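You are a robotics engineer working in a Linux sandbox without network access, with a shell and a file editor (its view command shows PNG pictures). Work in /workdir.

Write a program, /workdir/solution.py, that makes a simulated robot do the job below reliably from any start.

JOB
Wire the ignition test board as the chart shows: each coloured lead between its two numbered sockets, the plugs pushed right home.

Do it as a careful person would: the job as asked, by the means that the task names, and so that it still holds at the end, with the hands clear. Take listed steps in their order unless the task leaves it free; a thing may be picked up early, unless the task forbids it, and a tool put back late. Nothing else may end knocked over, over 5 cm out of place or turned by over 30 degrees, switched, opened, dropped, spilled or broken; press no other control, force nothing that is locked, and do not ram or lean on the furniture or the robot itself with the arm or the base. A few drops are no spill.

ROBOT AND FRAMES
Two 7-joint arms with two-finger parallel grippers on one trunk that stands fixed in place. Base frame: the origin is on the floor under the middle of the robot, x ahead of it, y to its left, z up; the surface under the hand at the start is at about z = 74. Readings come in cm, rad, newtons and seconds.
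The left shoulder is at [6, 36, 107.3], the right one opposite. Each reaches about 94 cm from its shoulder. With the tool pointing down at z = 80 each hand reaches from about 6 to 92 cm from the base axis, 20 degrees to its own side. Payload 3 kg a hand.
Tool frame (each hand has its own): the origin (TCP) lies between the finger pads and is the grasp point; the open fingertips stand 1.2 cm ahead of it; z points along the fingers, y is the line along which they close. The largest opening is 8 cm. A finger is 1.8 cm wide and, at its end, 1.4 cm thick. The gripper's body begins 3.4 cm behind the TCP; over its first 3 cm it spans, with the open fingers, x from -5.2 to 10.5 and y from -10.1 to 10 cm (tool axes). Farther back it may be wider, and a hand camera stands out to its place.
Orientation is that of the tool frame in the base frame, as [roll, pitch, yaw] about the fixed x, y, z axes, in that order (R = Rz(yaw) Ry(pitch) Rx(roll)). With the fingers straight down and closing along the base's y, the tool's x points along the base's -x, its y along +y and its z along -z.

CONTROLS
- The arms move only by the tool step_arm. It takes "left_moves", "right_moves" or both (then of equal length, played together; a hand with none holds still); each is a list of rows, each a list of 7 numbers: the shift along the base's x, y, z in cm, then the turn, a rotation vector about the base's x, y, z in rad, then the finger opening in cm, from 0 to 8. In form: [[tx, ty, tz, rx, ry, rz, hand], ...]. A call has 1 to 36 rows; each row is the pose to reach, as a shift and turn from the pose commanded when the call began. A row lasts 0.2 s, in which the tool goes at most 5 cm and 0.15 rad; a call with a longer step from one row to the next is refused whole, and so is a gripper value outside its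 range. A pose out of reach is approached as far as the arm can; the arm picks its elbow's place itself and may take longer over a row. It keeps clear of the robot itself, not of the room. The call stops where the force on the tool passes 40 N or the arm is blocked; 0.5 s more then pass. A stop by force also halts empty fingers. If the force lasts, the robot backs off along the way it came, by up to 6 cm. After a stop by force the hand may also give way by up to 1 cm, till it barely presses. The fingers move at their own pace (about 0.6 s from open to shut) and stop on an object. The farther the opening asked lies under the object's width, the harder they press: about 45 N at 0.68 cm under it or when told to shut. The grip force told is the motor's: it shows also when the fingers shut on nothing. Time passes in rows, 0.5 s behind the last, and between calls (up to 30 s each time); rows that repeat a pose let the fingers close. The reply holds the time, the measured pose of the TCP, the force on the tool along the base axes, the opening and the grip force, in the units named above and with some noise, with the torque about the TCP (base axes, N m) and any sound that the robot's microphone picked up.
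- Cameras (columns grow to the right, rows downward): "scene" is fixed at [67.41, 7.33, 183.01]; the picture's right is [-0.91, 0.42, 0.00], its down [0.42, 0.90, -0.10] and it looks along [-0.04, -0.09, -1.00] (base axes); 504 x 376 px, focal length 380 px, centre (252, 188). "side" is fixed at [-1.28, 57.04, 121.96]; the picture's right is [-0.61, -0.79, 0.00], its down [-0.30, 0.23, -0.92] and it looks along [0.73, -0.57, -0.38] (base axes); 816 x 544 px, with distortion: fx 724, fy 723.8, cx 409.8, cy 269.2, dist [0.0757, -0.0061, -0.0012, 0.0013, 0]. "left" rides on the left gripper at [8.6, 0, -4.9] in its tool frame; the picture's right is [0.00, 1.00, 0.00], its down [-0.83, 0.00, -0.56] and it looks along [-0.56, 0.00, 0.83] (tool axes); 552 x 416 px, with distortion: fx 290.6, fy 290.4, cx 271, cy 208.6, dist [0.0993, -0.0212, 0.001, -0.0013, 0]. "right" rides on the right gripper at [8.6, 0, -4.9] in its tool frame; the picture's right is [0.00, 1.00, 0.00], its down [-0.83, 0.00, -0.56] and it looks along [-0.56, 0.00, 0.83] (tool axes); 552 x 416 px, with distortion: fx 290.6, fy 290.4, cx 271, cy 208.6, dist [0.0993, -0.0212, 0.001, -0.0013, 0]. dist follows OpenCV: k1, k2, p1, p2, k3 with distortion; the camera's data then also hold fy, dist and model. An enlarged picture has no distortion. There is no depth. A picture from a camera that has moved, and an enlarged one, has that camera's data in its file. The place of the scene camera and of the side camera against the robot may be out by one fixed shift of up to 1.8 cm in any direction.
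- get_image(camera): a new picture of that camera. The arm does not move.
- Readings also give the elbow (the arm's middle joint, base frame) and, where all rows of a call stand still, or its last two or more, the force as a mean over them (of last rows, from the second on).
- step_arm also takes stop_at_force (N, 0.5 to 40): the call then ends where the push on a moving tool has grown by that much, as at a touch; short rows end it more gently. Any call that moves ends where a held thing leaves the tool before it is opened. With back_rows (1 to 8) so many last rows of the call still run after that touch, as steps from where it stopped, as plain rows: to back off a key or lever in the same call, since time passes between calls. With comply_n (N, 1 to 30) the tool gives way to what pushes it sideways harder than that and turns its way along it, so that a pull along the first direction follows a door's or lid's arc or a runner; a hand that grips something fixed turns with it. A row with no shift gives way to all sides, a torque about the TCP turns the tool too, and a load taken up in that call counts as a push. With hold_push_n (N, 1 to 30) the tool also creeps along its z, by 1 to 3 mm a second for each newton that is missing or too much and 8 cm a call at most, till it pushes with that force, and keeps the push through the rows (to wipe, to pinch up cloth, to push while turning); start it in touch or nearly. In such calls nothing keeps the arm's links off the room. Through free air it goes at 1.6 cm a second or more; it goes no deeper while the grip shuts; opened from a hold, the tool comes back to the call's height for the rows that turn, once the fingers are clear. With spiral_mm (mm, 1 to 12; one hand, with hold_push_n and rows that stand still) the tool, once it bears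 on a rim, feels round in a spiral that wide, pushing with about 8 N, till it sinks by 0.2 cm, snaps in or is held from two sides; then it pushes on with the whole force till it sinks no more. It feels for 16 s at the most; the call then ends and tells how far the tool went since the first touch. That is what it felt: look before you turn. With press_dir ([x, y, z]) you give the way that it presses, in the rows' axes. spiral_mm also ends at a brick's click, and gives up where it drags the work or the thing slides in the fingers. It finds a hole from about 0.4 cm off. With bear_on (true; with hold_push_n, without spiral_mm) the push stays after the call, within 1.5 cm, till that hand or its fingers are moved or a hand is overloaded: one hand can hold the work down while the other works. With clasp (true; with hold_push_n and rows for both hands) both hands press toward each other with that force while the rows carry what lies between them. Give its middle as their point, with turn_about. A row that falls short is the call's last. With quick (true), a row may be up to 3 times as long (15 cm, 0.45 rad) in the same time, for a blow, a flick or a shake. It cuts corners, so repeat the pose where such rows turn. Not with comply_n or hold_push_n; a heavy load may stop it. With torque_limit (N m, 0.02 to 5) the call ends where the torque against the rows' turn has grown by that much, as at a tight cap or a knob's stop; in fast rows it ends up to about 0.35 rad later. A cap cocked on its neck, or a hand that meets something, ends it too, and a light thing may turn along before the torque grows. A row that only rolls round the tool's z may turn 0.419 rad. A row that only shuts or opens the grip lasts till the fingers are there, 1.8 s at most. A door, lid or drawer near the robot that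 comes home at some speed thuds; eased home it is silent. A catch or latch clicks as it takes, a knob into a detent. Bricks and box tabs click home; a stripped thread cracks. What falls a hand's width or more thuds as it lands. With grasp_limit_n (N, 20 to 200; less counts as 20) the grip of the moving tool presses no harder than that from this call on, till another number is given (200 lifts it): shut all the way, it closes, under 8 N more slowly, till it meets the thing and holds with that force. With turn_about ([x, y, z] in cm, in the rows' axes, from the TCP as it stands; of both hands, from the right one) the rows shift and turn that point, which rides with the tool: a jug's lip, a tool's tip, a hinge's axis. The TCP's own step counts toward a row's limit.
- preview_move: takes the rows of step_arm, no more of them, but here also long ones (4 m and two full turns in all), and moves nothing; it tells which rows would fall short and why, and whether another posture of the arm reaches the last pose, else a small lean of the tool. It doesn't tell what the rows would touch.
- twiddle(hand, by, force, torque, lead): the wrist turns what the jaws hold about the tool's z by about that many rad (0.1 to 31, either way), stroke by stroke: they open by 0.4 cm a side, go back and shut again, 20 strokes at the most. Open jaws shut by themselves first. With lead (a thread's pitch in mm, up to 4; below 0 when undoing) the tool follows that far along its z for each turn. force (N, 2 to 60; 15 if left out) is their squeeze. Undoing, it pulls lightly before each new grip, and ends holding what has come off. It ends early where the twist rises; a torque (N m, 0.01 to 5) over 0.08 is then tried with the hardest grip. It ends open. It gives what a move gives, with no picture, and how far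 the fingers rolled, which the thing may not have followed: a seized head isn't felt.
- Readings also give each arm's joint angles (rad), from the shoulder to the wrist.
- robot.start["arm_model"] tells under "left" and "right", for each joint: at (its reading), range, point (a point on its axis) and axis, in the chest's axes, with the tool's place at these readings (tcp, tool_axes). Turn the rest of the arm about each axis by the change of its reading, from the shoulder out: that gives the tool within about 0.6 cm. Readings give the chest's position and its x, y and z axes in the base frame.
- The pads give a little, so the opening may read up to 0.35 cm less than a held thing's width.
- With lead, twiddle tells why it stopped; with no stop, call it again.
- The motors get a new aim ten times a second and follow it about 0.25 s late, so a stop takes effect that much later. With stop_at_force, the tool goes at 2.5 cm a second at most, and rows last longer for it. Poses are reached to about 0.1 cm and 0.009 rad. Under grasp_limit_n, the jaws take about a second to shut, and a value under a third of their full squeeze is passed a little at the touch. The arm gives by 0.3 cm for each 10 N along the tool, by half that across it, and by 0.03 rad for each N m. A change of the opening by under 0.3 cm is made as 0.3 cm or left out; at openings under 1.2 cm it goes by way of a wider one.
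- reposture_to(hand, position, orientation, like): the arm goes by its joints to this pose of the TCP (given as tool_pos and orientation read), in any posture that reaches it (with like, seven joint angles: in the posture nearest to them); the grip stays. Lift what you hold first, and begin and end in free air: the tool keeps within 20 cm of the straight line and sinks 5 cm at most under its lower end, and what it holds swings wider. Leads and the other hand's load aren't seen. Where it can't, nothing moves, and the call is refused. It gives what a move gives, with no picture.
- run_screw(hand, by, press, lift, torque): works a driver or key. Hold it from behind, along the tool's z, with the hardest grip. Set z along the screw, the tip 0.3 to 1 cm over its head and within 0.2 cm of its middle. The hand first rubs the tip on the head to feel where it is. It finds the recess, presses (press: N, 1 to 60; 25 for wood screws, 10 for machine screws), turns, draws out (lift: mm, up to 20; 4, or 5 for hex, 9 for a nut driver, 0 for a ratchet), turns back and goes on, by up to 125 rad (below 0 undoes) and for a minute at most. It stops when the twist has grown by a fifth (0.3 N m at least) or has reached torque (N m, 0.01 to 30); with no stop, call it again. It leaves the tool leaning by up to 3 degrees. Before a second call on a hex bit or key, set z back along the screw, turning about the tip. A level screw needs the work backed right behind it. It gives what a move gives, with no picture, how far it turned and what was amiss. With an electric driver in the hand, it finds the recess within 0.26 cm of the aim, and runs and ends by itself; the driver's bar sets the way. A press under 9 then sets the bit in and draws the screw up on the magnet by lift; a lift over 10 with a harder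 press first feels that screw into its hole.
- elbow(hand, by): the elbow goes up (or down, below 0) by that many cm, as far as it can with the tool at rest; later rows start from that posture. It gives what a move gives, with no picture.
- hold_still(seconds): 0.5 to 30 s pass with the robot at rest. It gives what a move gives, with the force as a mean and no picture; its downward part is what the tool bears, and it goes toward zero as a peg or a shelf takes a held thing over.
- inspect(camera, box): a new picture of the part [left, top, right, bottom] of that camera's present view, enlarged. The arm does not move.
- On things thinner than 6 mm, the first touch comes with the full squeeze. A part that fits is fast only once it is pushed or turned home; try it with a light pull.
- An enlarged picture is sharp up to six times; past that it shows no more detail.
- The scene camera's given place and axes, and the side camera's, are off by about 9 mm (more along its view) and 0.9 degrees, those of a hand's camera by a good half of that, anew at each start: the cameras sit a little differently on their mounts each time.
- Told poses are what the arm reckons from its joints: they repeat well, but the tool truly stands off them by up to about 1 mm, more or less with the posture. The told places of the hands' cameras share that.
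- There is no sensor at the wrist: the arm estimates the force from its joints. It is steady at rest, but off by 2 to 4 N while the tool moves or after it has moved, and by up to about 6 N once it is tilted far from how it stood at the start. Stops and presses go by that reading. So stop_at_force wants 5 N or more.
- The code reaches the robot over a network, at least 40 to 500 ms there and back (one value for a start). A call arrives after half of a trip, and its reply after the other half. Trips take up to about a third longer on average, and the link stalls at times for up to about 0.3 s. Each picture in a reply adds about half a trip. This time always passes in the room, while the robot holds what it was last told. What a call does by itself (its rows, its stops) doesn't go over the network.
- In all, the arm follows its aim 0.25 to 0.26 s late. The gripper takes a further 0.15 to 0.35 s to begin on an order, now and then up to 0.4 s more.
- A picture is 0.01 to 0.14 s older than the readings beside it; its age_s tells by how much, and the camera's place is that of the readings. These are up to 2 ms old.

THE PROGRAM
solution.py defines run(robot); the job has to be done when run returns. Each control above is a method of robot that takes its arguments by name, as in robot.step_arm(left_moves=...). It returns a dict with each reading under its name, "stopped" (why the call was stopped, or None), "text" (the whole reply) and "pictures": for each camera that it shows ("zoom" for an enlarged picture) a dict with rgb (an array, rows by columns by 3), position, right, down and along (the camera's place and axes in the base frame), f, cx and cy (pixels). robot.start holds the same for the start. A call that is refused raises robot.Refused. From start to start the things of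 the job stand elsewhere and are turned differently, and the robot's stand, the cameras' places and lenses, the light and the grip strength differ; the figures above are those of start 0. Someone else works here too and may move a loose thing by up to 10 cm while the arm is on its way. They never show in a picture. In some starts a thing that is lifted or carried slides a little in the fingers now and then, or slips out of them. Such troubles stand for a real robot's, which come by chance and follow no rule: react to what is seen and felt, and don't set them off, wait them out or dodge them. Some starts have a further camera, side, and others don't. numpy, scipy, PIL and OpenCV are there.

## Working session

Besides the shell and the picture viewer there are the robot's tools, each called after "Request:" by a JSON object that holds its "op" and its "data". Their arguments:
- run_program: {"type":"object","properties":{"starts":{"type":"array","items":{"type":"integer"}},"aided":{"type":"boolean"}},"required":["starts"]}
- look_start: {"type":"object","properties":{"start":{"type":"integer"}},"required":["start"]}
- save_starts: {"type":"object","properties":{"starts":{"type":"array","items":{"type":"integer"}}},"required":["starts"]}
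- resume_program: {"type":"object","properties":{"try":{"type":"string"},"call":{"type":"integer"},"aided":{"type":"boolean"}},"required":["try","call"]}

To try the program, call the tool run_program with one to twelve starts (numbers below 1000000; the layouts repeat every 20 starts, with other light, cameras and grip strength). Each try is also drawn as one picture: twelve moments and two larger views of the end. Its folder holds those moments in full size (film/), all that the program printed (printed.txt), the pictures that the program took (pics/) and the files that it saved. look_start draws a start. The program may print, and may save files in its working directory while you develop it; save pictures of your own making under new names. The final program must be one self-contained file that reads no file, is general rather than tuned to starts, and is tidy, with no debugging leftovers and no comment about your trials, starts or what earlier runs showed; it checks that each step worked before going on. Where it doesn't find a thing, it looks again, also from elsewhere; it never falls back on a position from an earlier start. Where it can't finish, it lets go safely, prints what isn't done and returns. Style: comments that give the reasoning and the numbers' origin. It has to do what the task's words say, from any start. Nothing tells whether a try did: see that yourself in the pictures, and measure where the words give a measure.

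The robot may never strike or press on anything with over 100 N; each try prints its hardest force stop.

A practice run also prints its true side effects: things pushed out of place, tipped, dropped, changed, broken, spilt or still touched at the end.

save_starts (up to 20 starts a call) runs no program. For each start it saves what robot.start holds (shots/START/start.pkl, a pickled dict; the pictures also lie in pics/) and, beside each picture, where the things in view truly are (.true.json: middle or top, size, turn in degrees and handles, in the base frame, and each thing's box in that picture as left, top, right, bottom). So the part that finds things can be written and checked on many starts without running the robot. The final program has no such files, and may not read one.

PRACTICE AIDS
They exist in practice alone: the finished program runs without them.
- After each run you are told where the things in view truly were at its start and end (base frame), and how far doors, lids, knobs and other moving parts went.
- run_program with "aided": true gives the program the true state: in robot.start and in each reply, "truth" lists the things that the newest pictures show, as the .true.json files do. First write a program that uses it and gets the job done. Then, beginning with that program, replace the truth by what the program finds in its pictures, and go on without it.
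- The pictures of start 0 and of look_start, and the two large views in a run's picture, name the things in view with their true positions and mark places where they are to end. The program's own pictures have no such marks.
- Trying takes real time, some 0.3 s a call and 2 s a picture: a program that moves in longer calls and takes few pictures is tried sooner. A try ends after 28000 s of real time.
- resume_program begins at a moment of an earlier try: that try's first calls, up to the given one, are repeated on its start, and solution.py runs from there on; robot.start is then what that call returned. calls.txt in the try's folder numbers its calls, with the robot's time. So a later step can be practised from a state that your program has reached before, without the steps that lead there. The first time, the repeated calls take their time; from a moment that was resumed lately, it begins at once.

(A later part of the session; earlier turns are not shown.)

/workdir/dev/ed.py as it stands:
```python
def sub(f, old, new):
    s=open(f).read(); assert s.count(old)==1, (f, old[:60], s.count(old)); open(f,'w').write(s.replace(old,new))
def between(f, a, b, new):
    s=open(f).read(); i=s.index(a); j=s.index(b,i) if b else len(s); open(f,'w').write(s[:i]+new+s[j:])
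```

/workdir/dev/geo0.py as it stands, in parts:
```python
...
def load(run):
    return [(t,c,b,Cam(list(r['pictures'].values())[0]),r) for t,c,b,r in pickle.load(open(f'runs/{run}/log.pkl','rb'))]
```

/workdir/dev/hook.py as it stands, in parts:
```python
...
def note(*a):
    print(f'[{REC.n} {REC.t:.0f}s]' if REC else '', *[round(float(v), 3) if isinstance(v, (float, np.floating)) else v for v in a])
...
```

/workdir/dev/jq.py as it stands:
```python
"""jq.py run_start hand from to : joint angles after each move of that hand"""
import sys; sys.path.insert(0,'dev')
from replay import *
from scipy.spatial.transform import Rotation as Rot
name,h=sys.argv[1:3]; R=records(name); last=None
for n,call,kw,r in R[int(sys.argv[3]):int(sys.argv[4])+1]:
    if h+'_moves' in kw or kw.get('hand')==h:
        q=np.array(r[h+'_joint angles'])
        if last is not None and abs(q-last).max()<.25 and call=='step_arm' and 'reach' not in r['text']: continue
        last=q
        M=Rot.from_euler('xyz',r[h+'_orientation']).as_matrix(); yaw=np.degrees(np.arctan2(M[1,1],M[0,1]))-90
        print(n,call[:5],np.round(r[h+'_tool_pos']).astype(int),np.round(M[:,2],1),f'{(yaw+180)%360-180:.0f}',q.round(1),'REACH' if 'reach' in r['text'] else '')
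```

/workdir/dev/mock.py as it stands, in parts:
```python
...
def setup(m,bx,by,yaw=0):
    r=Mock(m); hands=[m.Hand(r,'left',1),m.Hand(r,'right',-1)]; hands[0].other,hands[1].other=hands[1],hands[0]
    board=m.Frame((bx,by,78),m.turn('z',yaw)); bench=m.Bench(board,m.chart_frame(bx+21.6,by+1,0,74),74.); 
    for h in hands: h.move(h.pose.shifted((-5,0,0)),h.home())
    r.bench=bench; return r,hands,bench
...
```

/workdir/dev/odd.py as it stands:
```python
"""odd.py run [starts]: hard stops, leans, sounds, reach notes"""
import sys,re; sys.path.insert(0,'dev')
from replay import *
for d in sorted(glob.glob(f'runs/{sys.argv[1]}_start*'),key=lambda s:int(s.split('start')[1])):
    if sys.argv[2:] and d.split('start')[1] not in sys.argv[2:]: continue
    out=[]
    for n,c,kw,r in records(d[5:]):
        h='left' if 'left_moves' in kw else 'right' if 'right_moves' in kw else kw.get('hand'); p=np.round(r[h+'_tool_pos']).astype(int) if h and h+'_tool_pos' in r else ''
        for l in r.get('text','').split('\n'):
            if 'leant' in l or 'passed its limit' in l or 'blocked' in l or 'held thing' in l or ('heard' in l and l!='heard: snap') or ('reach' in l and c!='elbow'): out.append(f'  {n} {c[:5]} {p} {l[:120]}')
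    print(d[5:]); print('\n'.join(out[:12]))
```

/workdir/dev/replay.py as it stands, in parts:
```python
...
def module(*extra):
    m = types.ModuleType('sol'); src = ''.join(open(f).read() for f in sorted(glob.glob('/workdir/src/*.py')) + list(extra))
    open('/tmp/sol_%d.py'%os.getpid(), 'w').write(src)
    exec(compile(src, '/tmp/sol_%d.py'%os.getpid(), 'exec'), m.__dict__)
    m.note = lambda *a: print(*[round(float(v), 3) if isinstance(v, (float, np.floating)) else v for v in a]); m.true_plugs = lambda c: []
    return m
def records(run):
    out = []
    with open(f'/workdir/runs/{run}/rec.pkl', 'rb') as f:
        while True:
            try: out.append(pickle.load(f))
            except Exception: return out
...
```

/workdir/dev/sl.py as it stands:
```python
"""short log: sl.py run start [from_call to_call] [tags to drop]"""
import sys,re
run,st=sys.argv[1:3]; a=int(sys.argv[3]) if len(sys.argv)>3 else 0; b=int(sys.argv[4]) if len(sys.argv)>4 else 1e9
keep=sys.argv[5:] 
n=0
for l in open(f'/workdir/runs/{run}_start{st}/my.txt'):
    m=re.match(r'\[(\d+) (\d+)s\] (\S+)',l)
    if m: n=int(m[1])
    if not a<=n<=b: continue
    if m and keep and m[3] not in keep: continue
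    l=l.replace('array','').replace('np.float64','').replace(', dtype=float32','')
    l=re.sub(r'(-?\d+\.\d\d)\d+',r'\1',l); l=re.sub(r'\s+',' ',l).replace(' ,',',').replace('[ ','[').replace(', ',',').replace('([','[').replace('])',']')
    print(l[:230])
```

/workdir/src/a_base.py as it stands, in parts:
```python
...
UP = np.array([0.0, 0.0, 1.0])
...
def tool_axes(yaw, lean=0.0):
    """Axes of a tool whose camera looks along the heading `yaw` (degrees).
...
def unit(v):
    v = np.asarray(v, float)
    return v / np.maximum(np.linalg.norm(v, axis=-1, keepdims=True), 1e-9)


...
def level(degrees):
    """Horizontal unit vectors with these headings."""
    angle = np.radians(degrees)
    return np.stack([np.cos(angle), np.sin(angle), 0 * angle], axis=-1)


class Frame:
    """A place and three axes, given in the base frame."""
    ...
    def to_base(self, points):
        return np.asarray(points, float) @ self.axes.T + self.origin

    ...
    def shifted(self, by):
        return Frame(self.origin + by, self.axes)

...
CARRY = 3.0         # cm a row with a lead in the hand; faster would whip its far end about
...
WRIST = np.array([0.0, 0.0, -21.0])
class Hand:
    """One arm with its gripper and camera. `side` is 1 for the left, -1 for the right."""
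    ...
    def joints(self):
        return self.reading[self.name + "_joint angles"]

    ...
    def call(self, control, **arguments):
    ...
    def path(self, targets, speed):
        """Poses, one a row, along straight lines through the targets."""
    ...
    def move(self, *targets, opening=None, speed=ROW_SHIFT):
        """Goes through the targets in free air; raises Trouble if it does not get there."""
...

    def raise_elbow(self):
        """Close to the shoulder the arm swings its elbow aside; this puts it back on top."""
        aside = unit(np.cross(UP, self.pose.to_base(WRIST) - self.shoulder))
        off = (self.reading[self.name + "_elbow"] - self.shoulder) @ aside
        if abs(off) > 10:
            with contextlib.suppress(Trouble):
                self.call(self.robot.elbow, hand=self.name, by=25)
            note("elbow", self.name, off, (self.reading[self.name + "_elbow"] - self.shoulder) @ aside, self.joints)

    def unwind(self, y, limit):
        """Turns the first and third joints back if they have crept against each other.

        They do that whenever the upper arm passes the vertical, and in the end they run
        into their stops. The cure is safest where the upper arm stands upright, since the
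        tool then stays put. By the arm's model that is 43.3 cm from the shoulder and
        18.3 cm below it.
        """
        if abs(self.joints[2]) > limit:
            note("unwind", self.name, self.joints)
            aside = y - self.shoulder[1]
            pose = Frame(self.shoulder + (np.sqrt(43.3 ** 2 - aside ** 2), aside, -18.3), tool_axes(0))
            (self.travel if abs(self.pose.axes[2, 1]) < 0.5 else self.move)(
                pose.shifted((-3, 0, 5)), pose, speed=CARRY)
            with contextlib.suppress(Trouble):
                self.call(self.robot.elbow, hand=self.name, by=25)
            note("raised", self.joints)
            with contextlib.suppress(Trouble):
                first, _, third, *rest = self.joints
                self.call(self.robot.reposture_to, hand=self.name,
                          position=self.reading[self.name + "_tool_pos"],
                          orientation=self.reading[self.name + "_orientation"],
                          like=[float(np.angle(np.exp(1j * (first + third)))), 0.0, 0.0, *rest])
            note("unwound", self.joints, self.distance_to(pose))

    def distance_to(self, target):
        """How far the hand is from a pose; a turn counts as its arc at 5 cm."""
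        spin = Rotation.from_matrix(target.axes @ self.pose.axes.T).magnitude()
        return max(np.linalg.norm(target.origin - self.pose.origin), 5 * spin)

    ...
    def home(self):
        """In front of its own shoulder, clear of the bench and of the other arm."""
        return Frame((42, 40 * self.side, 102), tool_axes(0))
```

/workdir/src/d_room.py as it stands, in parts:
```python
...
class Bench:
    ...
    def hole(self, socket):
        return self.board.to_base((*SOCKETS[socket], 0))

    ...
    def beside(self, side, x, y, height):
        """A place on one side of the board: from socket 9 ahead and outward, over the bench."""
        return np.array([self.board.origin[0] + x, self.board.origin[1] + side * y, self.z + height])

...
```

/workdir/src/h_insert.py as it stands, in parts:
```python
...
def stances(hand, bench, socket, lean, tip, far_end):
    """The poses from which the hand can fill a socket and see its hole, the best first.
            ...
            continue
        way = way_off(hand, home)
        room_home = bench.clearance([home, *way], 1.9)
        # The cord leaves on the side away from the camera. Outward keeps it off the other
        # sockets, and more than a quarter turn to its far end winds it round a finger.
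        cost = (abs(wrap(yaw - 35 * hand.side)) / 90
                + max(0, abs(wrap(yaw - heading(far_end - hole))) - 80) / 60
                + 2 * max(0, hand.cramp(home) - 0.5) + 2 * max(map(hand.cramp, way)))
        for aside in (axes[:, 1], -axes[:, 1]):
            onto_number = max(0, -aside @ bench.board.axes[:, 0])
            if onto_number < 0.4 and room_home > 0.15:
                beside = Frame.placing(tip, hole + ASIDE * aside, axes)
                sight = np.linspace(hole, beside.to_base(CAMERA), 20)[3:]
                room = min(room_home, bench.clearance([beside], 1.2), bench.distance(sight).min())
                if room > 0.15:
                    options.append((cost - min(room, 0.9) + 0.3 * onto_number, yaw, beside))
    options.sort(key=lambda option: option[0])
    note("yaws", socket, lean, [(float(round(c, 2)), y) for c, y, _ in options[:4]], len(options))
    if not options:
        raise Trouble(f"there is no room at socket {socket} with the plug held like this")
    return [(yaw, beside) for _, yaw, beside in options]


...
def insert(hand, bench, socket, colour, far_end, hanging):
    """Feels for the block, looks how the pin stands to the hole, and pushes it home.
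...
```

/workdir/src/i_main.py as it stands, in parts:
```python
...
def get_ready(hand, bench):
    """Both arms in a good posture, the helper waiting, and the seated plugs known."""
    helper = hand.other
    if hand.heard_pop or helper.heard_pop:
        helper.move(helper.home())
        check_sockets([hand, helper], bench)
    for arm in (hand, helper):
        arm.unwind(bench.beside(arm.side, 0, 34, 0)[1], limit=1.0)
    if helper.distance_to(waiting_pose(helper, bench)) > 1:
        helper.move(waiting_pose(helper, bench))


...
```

```bash
cd /workdir; python3 dev/sl.py 018 1018 | cut -c1-200 | grep -v "landing\|meet\| pin \|regripped\|body"; python3 dev/odd.py 018
```

```text
[2 0s] yaws 4 12 [(1.06,-10),(1.09,0),(1.1,0),(1.1,-10)] 4 
[5 1192s] tip [-0.18 0.21 -0. ] [1.01 0.01 -0.02] 0.02 0.0 0.39 1.11 [] 
[6 1196s] yaws 4 12 [(1.06,-10),(1.09,0),(1.1,0),(1.1,-10)] 4 
[9 1200s] tip [-0.16 0.17 0. ] [0.1 0.01 0.00] -0.00 -5.37 0.42 1.11 [] 
[10 1204s] yaws 4 12 [(1.06,-10),(1.09,0),(1.1,0),(1.1,-10)] 4 
[13 1208s] tip [-0.10 0.07 0. ] [0.24 -0.00 0.00] -0.00 -8.87 0.45 1.11 [] 
[18 1217s] push True [0.03 0.01 -0.97 ] 0.98 0.65 [0.9 0.6 1.4] 1.11 [] 
[22 1229s] feel_bench 
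[28 1244s] plugs green [] [] [[60.1,-32.7,75.3],57),[62.2,-32.5,75.0],68)] 
[34 1257s] plugs green [([60.2,-32.54,255.,-10.5,0.16],[0.79,0.8 ]),([62.26,-32.42,305.25,0.,0. ],[nan,0.85])] [0.79,0.73,0.79,0.73] [[60.1,-32.7,75.3],57),[62.2,-32.5,75.0],68)] 
[34 1257s] share left [] 
[36 1260s] share right ['green'] 
[42 1271s] plugs green [([60.22,-32.57,257.25,10.5,0.22],[0.79,0.83]),([62.3,-32.41,305.25,0.,0. ],[nan,0.85])] [0.8,0.72,0.81,0.72,0.55] [[60.1,-32.7,75.3],57),[62.2,-32.5,75.0],68)] 
[42 1271s] grasps [((-0.00),1)] 0 
[44 1279s] close [62.34 -32.44 304.87 6. 0. ] [nan 0.83 0.78] [62.34 -32.44 74.73] [[60.1,-32.7,75.3],57),[62.2,-32.5,75.0],68)] 
[48 1286s] picked 0.23 1.11 [62.23 -32.32 75.28] [0.4 1.1 0.4] 
[61 1320s] yaws 12 12 [(-0.47,-20),(-0.37,-20),(-0.36,-10),(-0.31,-10)] 22 
[66 1338s] tip [0.02 -0.03 0. ] [0.05 0.05 0.34] -0.34 -1.37 0.62 1.12 [[52.7,-39.0,74.6],90),[44.9,-21.2,80.1],1)] 
[70 1346s] push True [0.01 0.01 -0.95 ] 0.95 0.55 [-0.4 2.4 2.7] 1.12 [[52.7,-39.0,74.6],90),[44.6,-22.1,79.2],1)] 
[79 1368s] plugs green [([52.62,-38.9,222.75,3.,0. ],[0.97,0.98])] [0.98,0.97,0.97] [[52.7,-39.0,74.6],90),[44.6,-22.1,79.2],1)] 
[79 1368s] grasps [((-0.05),0)] 0 
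[82 1378s] close [52.62 -38.93 224.25 -1. 0.11] [0.96 0.97 0.97 ] [52.62 -38.93 74.73] [[52.7,-39.0,74.6],90),[44.6,-22.1,79.2],1)] 
green lead: the right hand cannot reach [53. -39. 75.] 
[85 1382s] TROUBLE [52.77 -38.88 77.1 ] 3.17 
[86 1386s] unwind right [2.29,0.01,-2.35,2.49,0.02,0.65,1.76] 
[88 1391s] raised [2.08,0.00,-2.25,2.62,0.00,0.51,-0.16] 
[89 1396s] unwound [2.08,0.00,-2.25,2.62,0.00,0.51,-0.16] 0.08 
[94 1405s] plugs green [([52.58,-38.91,222.75,1.5,0. ],[0.97,0.98])] [0.97,0.97,0.97] [[52.7,-39.0,74.6],90),[44.6,-22.1,79.2],1)] 
[94 1405s] grasps [((-0.05),0)] 1 
[97 1415s] close [52.60 -38.94 223.87 -1.5 0.13] [0.97 0.95 0.97] [52.60 -38.94 74.76] [[52.7,-39.0,74.6],90),[44.6,-22.1,79.2],1)] 
green lead: the right hand cannot reach [53. -39. 75.] 
[100 1420s] TROUBLE [52.73 -38.89 76.66] 3.17 
[101 1423s] unwind right [2.27,0.00,-2.34,2.49,0.02,0.64,1.76] 
[103 1429s] raised [2.12,0.00,-2.28,2.62,0.00,0.51,-0.16] 
[104 1434s] unwound [2.12,0.00,-2.28,2.62,0.00,0.51,-0.16] 0.05 
[109 1442s] plugs green [([52.59,-38.92,222.,4.5,0. ],[0.97,0.97])] [0.97,0.97,0.97] [[52.7,-39.0,74.6],90),[44.6,-22.1,79.2],1)] 
[109 1442s] grasps [((-0.05),0)] 2 
[109 1442s] yaws 12 12 [(-0.47,-20),(-0.37,-20),(-0.36,-10),(-0.31,-10)] 22 
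[112 1456s] retaken 1.12 [0.02 -0.00 -0.03] [-0.4 0.6 1.4] 
[113 1459s] POP [44.44 -21.99 82.04] 1.12 
[114 1465s] yaws 12 12 [(-0.47,-20),(-0.37,-20),(-0.36,-10),(-0.31,-10)] 22 
[119 1483s] tip [-0.00 -0.02 0. ] [-0.06 0.02 0.03] -0.03 -0.37 0.61 1.11 [[47.2,-48.5,74.6],90),[44.8,-21.3,80.1],1)] 
[123 1492s] push True [-0.02 0.00 -0.95 ] 0.99 0.59 [1. 2.6 0.7] 1.11 [[47.1,-48.4,74.6],90),[44.6,-22.1,79.2],1)] 
[127 1504s] unwind right [2.55,0.77,-1.97,2.77,0.84,0.76,0.21] 
[129 1509s] raised [1.82,0.0,-1.98,2.62,0.00,0.52,-0.16] 
[130 1513s] unwound [1.82,-0.00,-1.97,2.62,0.00,0.52,-0.16] 0.20 
[135 1523s] plugs green [([47.,-48.25,249.75,13.5,0. ],[0.98,0.99])] [0.98,0.98,0.55,0.98] [[47.1,-48.4,74.6],90),[44.6,-22.1,79.2],1)] 
[135 1523s] grasps [((-0.32),0)] 0 
[138 1533s] close [47.04 -48.28 250.87 12.5 0.03] [0.98 0.96 0.99] [47.04 -48.28 74.90] [[47.1,-48.4,74.6],90),[44.6,-22.1,79.2],1)] 
[142 1541s] picked 0.0 1.08 [47.14 -48.16 75.34] [1.3 0.7 0. ] 
[143 1544s] unwind right [2.13,-0.12,-2.45,2.63,-0.21,0.40,1.77] 
[145 1550s] raised [2.11,0.00,-2.18,2.62,0.00,0.51,-0.07] 
[146 1554s] unwound [2.11,0.00,-2.18,2.62,0.00,0.51,-0.07] 0.04 
[158 1584s] yaws 10 12 [] 0 
green lead: there is no room at socket 10 with the plug held like this 
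[158 1584s] TROUBLE [53.87 -31.73 96.1 ] 1.12 
[163 1597s] unwind right [1.80,-0.12,-1.90,2.41,-0.19,0.69,0.04] 
CAPPED 
cpu 21.8 
018_start1018
  85 step_ [ 53 -39  77] right hand out of reach, approached as far as the arm can: row 1 (row 1: joint 3, 7 at its end (1 is at the shoulder); s
  100 step_ [ 53 -39  77] right hand out of reach, approached as far as the arm can: row 2 (row 2: joint 3, 7 at its end (1 is at the shoulder); s
  113 step_ [ 44 -22  82] heard: pop
```

```bash
cd /workdir && python3 - <<'EOF'
import sys; sys.path.insert(0,'dev')
from replay import *
for run in ('018_start1018','016_start1018','016_start1019','016_start1008','016_start1010','016_start1014','016_start1016','015_start0','015_start7','015_start13'):
  R=records(run)
  for n,c,kw,r in R:
    if c=='reposture_to':
        h=kw['hand']; print(run,n,h,np.round(R[n-1][3][h+'_joint angles'],2),'->',np.round(r[h+'_joint angles'],2),round(r['t']-R[n-1][3]['t'],1),[l[:150] for l in r['text'].split('\n') if not l.startswith(('left_','right_','chest','t:','left joints','right joints'))])
import pickle
S=pickle.load(open('shots/0/start.pkl','rb'))
print([ (j['range']) for j in S['arm_model']['right']['joints']] if 'joints' in S['arm_model']['right'] else S['arm_model']['right'])
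EOF
python3 dev/jq.py 018_start1018 right 0 90 | cut -c1-120
```

```text
018_start1018 89 right [ 2.09  0.   -2.25  2.62  0.    0.52 -0.17] -> [ 2.09  0.   -2.25  2.62  0.    0.52 -0.17] 4.9 []
018_start1018 104 right [ 2.13  0.   -2.29  2.62  0.01  0.52 -0.17] -> [ 2.13  0.   -2.28  2.62  0.01  0.52 -0.17] 4.8 []
018_start1018 130 right [ 1.83  0.   -1.98  2.62  0.01  0.52 -0.16] -> [ 1.83 -0.   -1.98  2.62  0.    0.52 -0.16] 4.4 []
018_start1018 146 right [ 2.12  0.   -2.18  2.62  0.01  0.52 -0.07] -> [ 2.12  0.   -2.18  2.62  0.01  0.52 -0.07] 4.8 []
016_start1018 84 left [-1.32  0.2   1.52  2.6  -0.39  0.56  0.53] -> [-0.04  0.    0.3   2.62 -0.01  0.53  0.26] 3.6 []
016_start1018 319 left [ 0.53  0.   -0.28  2.62  0.    0.52  0.24] -> [ 0.53  0.   -0.28  2.62  0.    0.52  0.24] 1.8 []
016_start1019 86 left [-0.54  0.    0.92  2.62 -0.    0.51  0.38] -> [-0.54  0.    0.92  2.62 -0.    0.51  0.38] 2.6 []
016_start1019 342 right [-1.02 -0.    0.74  2.62  0.01  0.52 -0.28] -> [-1.02 -0.    0.74  2.62  0.01  0.52 -0.28] 2.3 []
016_start1019 345 left [ 0.59 -0.   -0.22  2.62  0.    0.52  0.37] -> [ 0.59 -0.   -0.22  2.62  0.    0.52  0.37] 1.5 []
016_start1008 326 left [ 0.58 -0.   -0.21  2.62 -0.    0.52  0.38] -> [ 0.58 -0.   -0.21  2.62 -0.    0.52  0.38] 1.2 []
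016_start1010 321 left [ 0.57  0.   -0.23  2.62 -0.    0.52  0.33] -> [ 0.57  0.   -0.23  2.62 -0.    0.52  0.33] 1.4 []
016_start1010 455 right [ 1.29  0.   -1.43  2.62  0.01  0.53 -0.15] -> [ 1.29  0.   -1.44  2.62  0.01  0.53 -0.16] 3.2 []
016_start1010 525 right [ 1.33 -0.18 -1.62  2.61 -0.34  0.56  0.  ] -> [-0.    0.   -0.23  2.62  0.    0.53 -0.24] 3.6 []
016_start1014 97 left [-0.55  0.    0.59  2.62 -0.01  0.52  0.05] -> [-0.55  0.    0.59  2.62 -0.01  0.52  0.05] 1.9 ['stops so far: 2, the hardest at 40 N']
016_start1014 359 left [ 1.66  0.05 -1.6   2.62  0.11  0.52 -0.04] -> [ 0.86 -0.   -0.82  2.62 -0.01  0.52  0.05] 3.5 ['stops so far: 3, the hardest at 40 N']
016_start1014 402 left [ 0.63 -0.   -0.59  2.62  0.    0.52  0.03] -> [ 0.63 -0.   -0.59  2.62  0.    0.52  0.03] 1.8 ['stops so far: 3, the hardest at 40 N']
016_start1014 406 left [ 0.37  0.   -0.32  2.62  0.01  0.52  0.04] -> [ 0.37  0.   -0.32  2.62  0.01  0.52  0.04] 1.5 ['stops so far: 3, the hardest at 40 N']
016_start1016 222 left [ 0.97  0.   -0.98  2.62  0.    0.52 -0.  ] -> [ 0.97  0.   -0.98  2.62  0.    0.52 -0.  ] 2.4 ['stops so far: 1, the hardest at 40 N']
016_start1016 237 left [ 0.94  0.   -0.85  2.62  0.01  0.52  0.08] -> [ 0.94  0.   -0.85  2.62  0.01  0.52  0.08] 2.2 ['stops so far: 1, the hardest at 40 N']
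016_start1016 349 left [ 0.48  0.   -0.48  2.62  0.    0.52 -0.01] -> [ 0.48  0.   -0.48  2.62  0.    0.52 -0.01] 1.6 ['stops so far: 1, the hardest at 40 N']
015_start0 159 left [-0.54  0.    0.7   2.62 -0.01  0.52  0.16] -> [-0.54  0.    0.7   2.62 -0.01  0.52  0.16] 2.0 []
015_start0 251 left [-0.53 -0.    0.69  2.62 -0.    0.52  0.16] -> [-0.53 -0.    0.69  2.62 -0.    0.52  0.16] 2.1 []
015_start0 496 right [-0.52  0.    0.46  2.62 -0.    0.52 -0.05] -> [-0.52  0.    0.46  2.62 -0.    0.52 -0.05] 1.6 []
015_start7 85 left [-0.39 -0.    0.31  2.62 -0.01  0.51 -0.06] -> [-0.39 -0.    0.31  2.62 -0.01  0.52 -0.06] 1.6 []
015_start7 214 left [ 0.65  0.   -0.73  2.62  0.    0.52 -0.08] -> [ 0.65  0.   -0.73  2.62  0.    0.52 -0.08] 2.0 ['stops so far: 1, the hardest at 40 N']
015_start7 255 left [-0.7   0.    0.62  2.62  0.01  0.52 -0.08] -> [-0.7   0.    0.62  2.62  0.01  0.52 -0.08] 1.9 ['stops so far: 1, the hardest at 40 N']
015_start7 297 left [ 1.06  0.   -1.14  2.62 -0.01  0.52 -0.06] -> [ 1.06  0.   -1.14  2.62 -0.01  0.52 -0.06] 2.7 ['stops so far: 1, the hardest at 40 N']
015_start7 338 right [-0.3  -0.    0.47  2.63  0.01  0.52  0.16] -> [-0.3  -0.    0.47  2.63  0.01  0.52  0.16] 1.6 ['stops so far: 1, the hardest at 40 N']
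015_start7 341 left [ 1.52  0.05 -1.58  2.62  0.1   0.52 -0.14] -> [ 0.82  0.   -0.9   2.62 -0.    0.52 -0.07] 4.2 ['stops so far: 1, the hardest at 40 N']
015_start7 381 left [ 0.46  0.   -0.54  2.62 -0.    0.52 -0.08] -> [ 0.46  0.   -0.54  2.62 -0.    0.52 -0.08] 1.7 ['stops so far: 1, the hardest at 40 N']
015_start7 385 left [ 0.26 -0.   -0.33  2.62  0.    0.52 -0.08] -> [ 0.26 -0.   -0.33  2.62  0.    0.52 -0.08] 1.4 ['stops so far: 1, the hardest at 40 N']
015_start13 85 left [-0.41  0.    0.61  2.62  0.    0.53  0.2 ] -> [-0.41  0.    0.61  2.62  0.    0.53  0.2 ] 1.9 []
015_start13 287 left [ 1.74 -0.19 -1.6   2.61 -0.36  0.56  0.45] -> [ 0.49 -0.   -0.3   2.63 -0.    0.52  0.2 ] 3.9 []
015_start13 456 right [ 0.65  0.   -0.76  2.62 -0.    0.52 -0.11] -> [ 0.65  0.   -0.76  2.62 -0.    0.52 -0.11] 2.1 []
015_start13 471 right [ 0.66 -0.   -0.67  2.62 -0.01  0.52  0.  ] -> [ 0.66 -0.   -0.67  2.62 -0.01  0.52  0.  ] 1.9 []
{'at': [0.0637, -0.09879, 0.05445, 2.24502, 0.00646, 0.99519, 0.11414], 'range': [[-2.86234, 2.86234], [-1.72788, 1.72788], [-2.86234, 2.86234], [0.10472, 3.03687], [-2.86234, 2.86234], [-0.57596, 3.12414], [-3.64774, 2.07694]], 'point': [[6.0, -36.0, 0.0], [6.0, -36.0, 0.0], [2.89, -36.2, 31.45], [11.04, -35.23, 32.26], [47.5, -30.98, 18.28], [47.5, -30.98, 18.28], [56.24, -29.98, 7.58]], 'axis': [[0.0, 0.0, 1.0], [-0.0637, 0.998, 0.0], [-0.0985, -0.0063, 0.9951], [-0.1177, 0.993, -0.0054], [0.8334, 0.0958, -0.5443], [-0.1142, 0.9935, 0.0], [0.0002, 0.0, -1.0]], 'slides': [False, False, False, False, False, False, False], 'tcp': [56.24, -29.98, -2.42], 'tool_axes': [[-1.0, -0.0003, -0.0002], [-0.0003, 1.0, 0.0], [0.0002, 0.0, -1.0]]}
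3 step_ [ 55 -10  82] [ 0.2 -0.  -1. ] -10 [ 0.8  0.4 -0.3  2.3 -0.1  0.3  0.8] 
21 step_ [ 52 -10  92] [ 0.2 -0.  -1. ] -10 [ 0.9  0.1 -0.4  2.4 -0.2  0.5  0.9] 
29 step_ [ 52 -41  93] [ 0.  -0.5 -0.9] 90 [ 0.6  0.  -0.6  2.5 -0.7  0.8 -1. ] 
34 step_ [ 42 -40 102] [ 0. -0. -1.] -0 [ 0.4 -0.6 -0.5  2.7 -0.3  1.   0.2] 
38 step_ [ 52 -41  93] [ 0.  -0.5 -0.9] 90 [ 0.6  0.  -0.6  2.5 -0.7  0.8 -1. ] 
43 step_ [ 62 -32  79] [ 0.  0. -1.] -25 [ 0.6  0.6 -0.5  2.1  0.5  0.5  0.1] 
49 step_ [ 57 -32  85] [ 0. -0. -1.] -25 [ 0.7  0.3 -0.6  2.3  0.4  0.5  0.3] 
50 step_ [ 57 -31 119] [-0.  0. -1.] 90 [ 1.1 -0.3 -0.9  2.  -0.2  1.4 -1.3] 
56 step_ [ 57 -35 123] [-0.   0.7 -0.7] -77 [ 0.7 -0.2 -0.9  1.9  0.6  1.5  1. ] 
57 step_ [ 57 -35 123] [ 0.   0.7 -0.7] -90 [ 0.7 -0.2 -0.9  1.9  0.6  1.5  1.3] 
58 step_ [ 57 -32 118] [-0.   1.  -0.2] -90 [ 0.7  0.  -1.1  2.1  1.2  1.8  1. ] 
62 step_ [ 52 -49 118] [ 0.2 -0.1 -1. ] -20 [ 0.7 -0.6 -0.8  2.2 -0.5  1.2  0.5] 
63 step_ [ 45 -21  94] [ 0.2 -0.1 -1. ] -20 [ 0.9 -0.3 -0.5  2.7 -0.5  0.5  1.2] 
64 step_ [ 45 -21  82] [ 0.2 -0.1 -1. ] -20 [ 0.8  0.2 -0.5  2.7 -0.5  0.1  1.2] 
73 step_ [ 41 -21  92] [ 0.2 -0.1 -1. ] -20 [ 1.  -0.3 -0.7  2.8 -0.7  0.5  1.3] 
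75 step_ [ 52 -41  93] [-0.  -0.5 -0.9] 90 [ 1.7 -0.3 -1.6  2.4 -1.   1.  -0.8] 
78 step_ [ 57 -34  92] [-0.  -0.5 -0.9] 90 [ 2.2 -0.5 -1.9  2.2 -1.   1.2 -0.7] 
80 step_ [ 53 -38  91] [-0.   0.1 -1. ] -71 [ 2.  -0.1 -2.   2.5 -0.1  0.7  1.2] 
81 step_ [ 53 -39  79] [ 0. -0. -1.] -97 [ 2.5 -0.4 -2.6  2.4 -0.6  0.4  2.1] 
85 step_ [ 53 -39  77] [-0.  0. -1.] -106 [ 2.7 -0.4 -2.8  2.4 -0.4  0.3  2.1] REACH
86 step_ [ 53 -39  93] [ 0.  0. -1.] -106 [ 2.3  0.  -2.4  2.5  0.   0.7  1.8] 
87 step_ [ 49 -43  89] [ 0. -0. -1.] 0 [ 2.1  0.  -2.2  2.6  0.   0.5 -0.2] 
88 elbow [ 49 -43  89] [ 0. -0. -1.] 0 [ 2.1  0.  -2.2  2.6  0.   0.5 -0.2] REACH
89 repos [ 49 -43  89] [ 0. -0. -1.] 0 [ 2.1  0.  -2.2  2.6  0.   0.5 -0.2] 
90 step_ [ 52 -41  93] [-0.  -0.5 -0.9] 90 [ 2.1 -0.  -2.1  2.5 -0.7  0.8 -1. ] 
```

```bash
cd /workdir && python3 - <<'EOF'
import sys; sys.path.insert(0,'dev')
from ed import *
A='src/a_base.py'; H='src/h_insert.py'; I='src/i_main.py'
between(A,'    def raise_elbow(self):','    def distance_to(','''    def raise_elbow(self):
        """The arm lets its elbow stray aside, which winds it up; this puts it back on top."""
        aside = unit(np.cross(UP, self.pose.to_base(WRIST) - self.shoulder))
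        off = (self.reading[self.name + "_elbow"] - self.shoulder) @ aside
        # Past a quarter turn of the third joint, the way up would wind it further.
        if abs(off) > 5 and abs(self.joints[2]) < 1.4:
            with contextlib.suppress(Trouble):
                self.call(self.robot.elbow, hand=self.name, by=25)
            note("elbow", self.name, off, (self.reading[self.name + "_elbow"] - self.shoulder) @ aside, self.joints)

    def unwind(self, y, limit):
        """Turns the first and third joints back if they have crept against each other.

        They do that whenever the upper arm swings past the vertical, and in the end they
        run into their stops. The tool strays least if the cure starts near the place where
        the upper arm is upright, and ends there. By the arm's model that is 43.3 cm from
        the shoulder and 18.3 cm below it, with the joints as given below.
        """
        aside = y - self.shoulder[1]
        first = float(np.arcsin(aside / 43.3))
        pose = Frame(self.shoulder + (43.3 * np.cos(first), aside, -18.3), tool_axes(0))
        for above in (8, 5):
            if abs(self.joints[2]) > limit:
                note("unwind", self.name, self.joints)
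                (self.travel if abs(self.pose.axes[2, 1]) < 0.5 else self.move)(
                    pose.shifted((-3, 0, above)), speed=CARRY)
                note("near", self.joints)
                with contextlib.suppress(Trouble):
                    self.call(self.robot.reposture_to, hand=self.name, position=pose.origin.tolist(),
                              orientation=Rotation.from_matrix(pose.axes).as_euler("xyz").tolist(),
                              like=[first, 0.0, 0.0, 2.62, 0.0, 0.52, first])
                note("unwound", self.joints, self.distance_to(pose))

''')
sub(H,'''        for aside in (axes[:, 1], -axes[:, 1]):
            onto_number = max(0, -aside @ bench.board.axes[:, 0])
''','''        # Beyond the hole is second best, as the pin then stands close to it in the picture.
        for aside, worse in ((axes[:, 1], 0), (-axes[:, 1], 0), (level(yaw), 1.5)):
            onto_number = max(0, -aside @ bench.board.axes[:, 0])
''')
sub(H,'cost - min(room, 0.9) + 0.3 * onto_number','cost + worse - min(room, 0.9) + 0.3 * onto_number')
sub(I,'''        arm.unwind(bench.beside(arm.side, 0, 34, 0)[1], limit=1.0)
''','''        arm.raise_elbow()
        arm.unwind(bench.beside(arm.side, 0, 34, 0)[1], limit=1.0)
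''')
EOF
cat > dev/x7.py <<'EOF'

def run(robot):
    hands = [Hand(robot, "left", 1), Hand(robot, "right", -1)]
    hands[0].other, hands[1].other = hands[1], hands[0]
    for hand in hands: hand.move(hand.pose.shifted((-5, 0, 0)), hand.home())
    hand = hands[int(robot.start['left_tool_pos'][0] * 100) % 2]; y = 40 * hand.side
    for k, (by, path) in enumerate(((-3, [(56, y, 86)]), (-6, [(58, y, 86), (44, y, 98)]), (-1.5, [(58, y, 86)]))):
        hand.move(Frame((45, y, 96), tool_axes(0)))
        hand.call(robot.elbow, hand=hand.name, by=by); note('down', hand.joints)
        for p in path:
            with contextlib.suppress(Trouble): hand.move(Frame(p, tool_axes(0)))
            note('at', p, hand.joints)
            if k < 2:
                hand.call(robot.elbow, hand=hand.name, by=25); note('up', hand.joints)
                if len(path) > 1: hand.call(robot.elbow, hand=hand.name, by=-1); note('dn', hand.joints)
        hand.unwind(y, 0.6)
        note([l for l in hand.reading['text'].split('\n') if not l.startswith(('left_','right_','chest','t:','left joints','right joints'))])
EOF
sh dev/build.sh dev/x7.py; cat > /tmp/st2.py <<'EOF'
import sys; sys.path.insert(0,'dev')
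from mock import *
m=module(); m.note=lambda *a:None
for bx,by,yw in((32,-14,-2.3),(45,-9,-1),(32,5,0),(55,-5,0)):
    r,hands,bench=setup(m,bx,by,yw); o=[]
    for h,seq in((hands[0],(2,9,1,8,6,3)),(hands[1],(12,10,5,7,11,4))):
        for s in seq:
            bench.seated={k:None for k in range(1,13) if k!=s}
            try:
                st=m.stances(h,bench,s,12,m.TIP_AHEAD,bench.beside(h.side,11,42,0)); yaw,be=st[0]; d=be.to_base(m.TIP_AHEAD)-bench.hole(s)
                o.append(f'{s}:{yaw}{"F" if d@m.level(yaw)>.5 else ""}/{len(st)}')
            except m.Trouble: o.append(f'{s}:NONE')
    print(bx,by,' '.join(o))
EOF
python3 /tmp/st2.py
```

```text
32 -14 2:10F/4 9:10F/4 1:10/30 8:10/30 6:10/30 3:30/14 12:-170/27 10:110/5 5:-20/8 7:-10/30 11:-170/30 4:-10/6
45 -9 2:10F/3 9:10F/3 1:10/30 8:10/30 6:10/30 3:40/13 12:-20/28 10:-10F/3 5:-10/9 7:-10/30 11:-10/30 4:0/9
32 5 2:10F/3 9:10F/3 1:10/28 8:10/28 6:170/28 3:50/13 12:-20/31 10:-10F/3 5:-10/10 7:-10/28 11:-10/28 4:0/9
55 -5 2:10F/3 9:10F/3 1:10/28 8:10/28 6:10/28 3:50/13 12:-20/28 10:-10F/3 5:-10/10 7:-10/28 11:-10/28 4:0/9
```

Request:
{"op": "run_program", "data": {"starts": [0,1,3,4], "aided": true}}

```text
start 0: the program ran to its end; ended at 39 s after 23 calls; force stops 0; side effects: none; picture: runs/019_start0/film.png
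truly, at the start (base frame, cm): red lead middle [58.0, 31.9, 74.3]; red plug middle [52.7, 21.2, 74.6], turned 167.0 degrees; red plug middle [57.8, 20.2, 74.6], turned 167.0 degrees; blue lead middle [64.4, 32.2, 74.3]; blue plug middle [66.7, 20.6, 74.6], turned 24.0 degrees; blue plug middle [71.5, 22.7, 74.6], turned 25.0 degrees; white lead middle [78.9, 35.1, 74.3]; white plug middle [78.5, 23.2, 74.6], turned -170.0 degrees; white plug middle [83.6, 24.2, 74.6], turned 11.0 degrees; yellow lead middle [61.5, -42.6, 74.3]; yellow plug middle [55.6, -32.3, 74.6], turned -163.0 degrees; yellow plug middle [60.6, -30.8, 74.6], turned 17.0 degrees; green lead middle [69.4, -43.7, 74.3]; green plug middle [68.2, -32.0, 74.6], turned 173.0 degrees; green plug middle [73.4, -32.6, 74.6], turned -7.0 degrees; black lead middle [85.7, -42.6, 74.3]
truly, at the end (base frame, cm): red lead middle [58.0, 31.9, 74.3]; red plug middle [52.7, 21.2, 74.6], turned 167.0 degrees; red plug middle [57.8, 20.2, 74.6], turned 167.0 degrees; blue lead middle [64.4, 32.2, 74.3]; blue plug middle [66.7, 20.6, 74.6], turned 24.0 degrees; blue plug middle [71.5, 22.7, 74.6], turned 25.0 degrees; white lead middle [78.9, 35.1, 74.3]; white plug middle [78.5, 23.2, 74.6], turned -170.0 degrees; white plug middle [83.6, 24.2, 74.6], turned 11.0 degrees; yellow lead middle [61.5, -42.6, 74.3]; yellow plug middle [55.6, -32.3, 74.6], turned -163.0 degrees; yellow plug middle [60.6, -30.8, 74.6], turned 17.0 degrees; green lead middle [69.4, -43.7, 74.3]; green plug middle [68.2, -32.0, 74.6], turned 173.0 degrees; green plug middle [73.4, -32.6, 74.6], turned -7.0 degrees; black lead middle [85.7, -42.6, 74.3]

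start 1: the program ran to its end; ended at 46 s after 23 calls; force stops 1, the hardest at 40 N; side effects: none; picture: runs/019_start1/film.png
truly, at the start (base frame, cm): red lead middle [32.9, 32.0, 74.3]; red plug middle [30.6, 20.5, 74.6], turned -179.0 degrees; red plug middle [35.8, 20.6, 74.6], turned 2.0 degrees; blue lead middle [45.4, 36.0, 74.3]; blue plug middle [39.3, 25.9, 74.6], turned 162.0 degrees; blue plug middle [44.2, 24.3, 74.6], turned 161.0 degrees; white lead middle [57.3, 35.4, 74.3]; white plug middle [54.9, 23.8, 74.6], turned -179.0 degrees; white plug middle [60.1, 23.9, 74.6], turned 1.0 degrees; yellow lead middle [29.6, -42.5, 74.3]; yellow plug middle [30.3, -30.7, 74.6], turned 164.0 degrees; yellow plug middle [35.3, -32.1, 74.6], turned -16.0 degrees; green lead middle [40.9, -43.7, 74.3]; green plug middle [41.9, -32.0, 74.6], turned 163.0 degrees; green plug middle [46.8, -33.5, 74.6], turned -17.0 degrees; black lead middle [51.3, -39.8, 74.3]
truly, at the end (base frame, cm): red lead middle [32.9, 32.0, 74.3]; red plug middle [30.6, 20.5, 74.6], turned -179.0 degrees; red plug middle [35.8, 20.6, 74.6], turned 2.0 degrees; blue lead middle [45.4, 36.0, 74.3]; blue plug middle [39.3, 25.9, 74.6], turned 162.0 degrees; blue plug middle [44.2, 24.3, 74.6], turned 161.0 degrees; white lead middle [57.3, 35.4, 74.3]; white plug middle [54.9, 23.8, 74.6], turned -179.0 degrees; white plug middle [60.1, 23.9, 74.6], turned 1.0 degrees; yellow lead middle [29.6, -42.5, 74.3]; yellow plug middle [30.3, -30.7, 74.6], turned 164.0 degrees; yellow plug middle [35.3, -32.1, 74.6], turned -16.0 degrees; green lead middle [40.9, -43.7, 74.3]; green plug middle [41.9, -32.0, 74.6], turned 163.0 degrees; green plug middle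 [46.8, -33.5, 74.6], turned -17.0 degrees; black lead middle [51.3, -39.8, 74.3]

start 3: the program ran to its end; ended at 39 s after 23 calls; force stops 0; side effects: none; picture: runs/019_start3/film.png
truly, at the start (base frame, cm): red lead middle [38.4, 27.2, 74.3]; red plug middle [33.1, 16.7, 74.6], turned 166.0 degrees; red plug middle [38.2, 15.4, 74.6], turned -14.0 degrees; blue lead middle [48.7, 24.8, 74.3]; blue plug middle [48.9, 13.0, 74.6], turned -167.0 degrees; blue plug middle [53.9, 14.3, 74.6], turned -167.0 degrees; white lead middle [64.0, 27.9, 74.3]; white plug middle [58.1, 17.7, 74.6], turned 162.0 degrees; white plug middle [63.0, 16.1, 74.6], turned -17.0 degrees; yellow lead middle [34.1, -50.6, 74.3]; yellow plug middle [33.1, -38.9, 74.6], turned 172.0 degrees; yellow plug middle [38.3, -39.6, 74.6], turned -8.0 degrees; green lead middle [45.7, -52.6, 74.3]; green plug middle [48.1, -41.0, 74.6], turned 156.0 degrees; green plug middle [52.8, -43.1, 74.6], turned -24.0 degrees; black lead middle [64.8, -50.3, 74.3]
truly, at the end (base frame, cm): red lead middle [38.4, 27.2, 74.3]; red plug middle [33.1, 16.7, 74.6], turned 166.0 degrees; red plug middle [38.2, 15.4, 74.6], turned -14.0 degrees; blue lead middle [48.7, 24.8, 74.3]; blue plug middle [48.9, 13.0, 74.6], turned -167.0 degrees; blue plug middle [53.9, 14.3, 74.6], turned -167.0 degrees; white lead middle [64.0, 27.9, 74.3]; white plug middle [58.1, 17.7, 74.6], turned 162.0 degrees; white plug middle [63.0, 16.1, 74.6], turned -17.0 degrees; yellow lead middle [34.1, -50.6, 74.3]; yellow plug middle [33.1, -38.9, 74.6], turned 172.0 degrees; yellow plug middle [38.3, -39.6, 74.6], turned -8.0 degrees; green lead middle [45.7, -52.6, 74.3]; green plug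 middle [48.1, -41.0, 74.6], turned 156.0 degrees; green plug middle [52.8, -43.1, 74.6], turned -24.0 degrees; black lead middle [64.8, -50.3, 74.3]

start 4: the program ran to its end; ended at 47 s after 23 calls; force stops 0; side effects: none; picture: runs/019_start4/film.png
truly, at the start (base frame, cm): red lead middle [49.0, 26.0, 74.3]; red plug middle [51.6, 14.5, 74.6], turned -155.0 degrees; red plug middle [56.3, 16.7, 74.6], turned 25.0 degrees; blue lead middle [65.2, 30.6, 74.3]; blue plug middle [62.6, 19.1, 74.6], turned 180.0 degrees; blue plug middle [67.8, 19.1, 74.6], turned 179.0 degrees; white lead middle [79.0, 31.1, 74.3]; white plug middle [72.4, 21.3, 74.6], turned 159.0 degrees; white plug middle [77.2, 19.4, 74.6], turned -21.0 degrees; yellow lead middle [50.1, -48.0, 74.3]; yellow plug middle [49.7, -36.2, 74.6], turned 169.0 degrees; yellow plug middle [54.8, -37.2, 74.6], turned -10.0 degrees; green lead middle [60.9, -46.3, 74.3]; green plug middle [62.0, -34.6, 74.6], turned 162.0 degrees; green plug middle [67.0, -36.2, 74.6], turned -18.0 degrees; black lead middle [77.2, -48.3, 74.3]
truly, at the end (base frame, cm): red lead middle [49.0, 26.0, 74.3]; red plug middle [51.6, 14.5, 74.6], turned -155.0 degrees; red plug middle [56.3, 16.7, 74.6], turned 25.0 degrees; blue lead middle [65.2, 30.6, 74.3]; blue plug middle [62.6, 19.1, 74.6], turned 180.0 degrees; blue plug middle [67.8, 19.1, 74.6], turned 179.0 degrees; white lead middle [79.0, 31.1, 74.3]; white plug middle [72.4, 21.3, 74.6], turned 159.0 degrees; white plug middle [77.2, 19.4, 74.6], turned -21.0 degrees; yellow lead middle [50.1, -48.0, 74.3]; yellow plug middle [49.7, -36.2, 74.6], turned 169.0 degrees; yellow plug middle [54.8, -37.2, 74.6], turned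 -10.0 degrees; green lead middle [60.9, -46.3, 74.3]; green plug middle [62.0, -34.6, 74.6], turned 162.0 degrees; green plug middle [67.0, -36.2, 74.6], turned -18.0 degrees; black lead middle [77.2, -48.3, 74.3]
```

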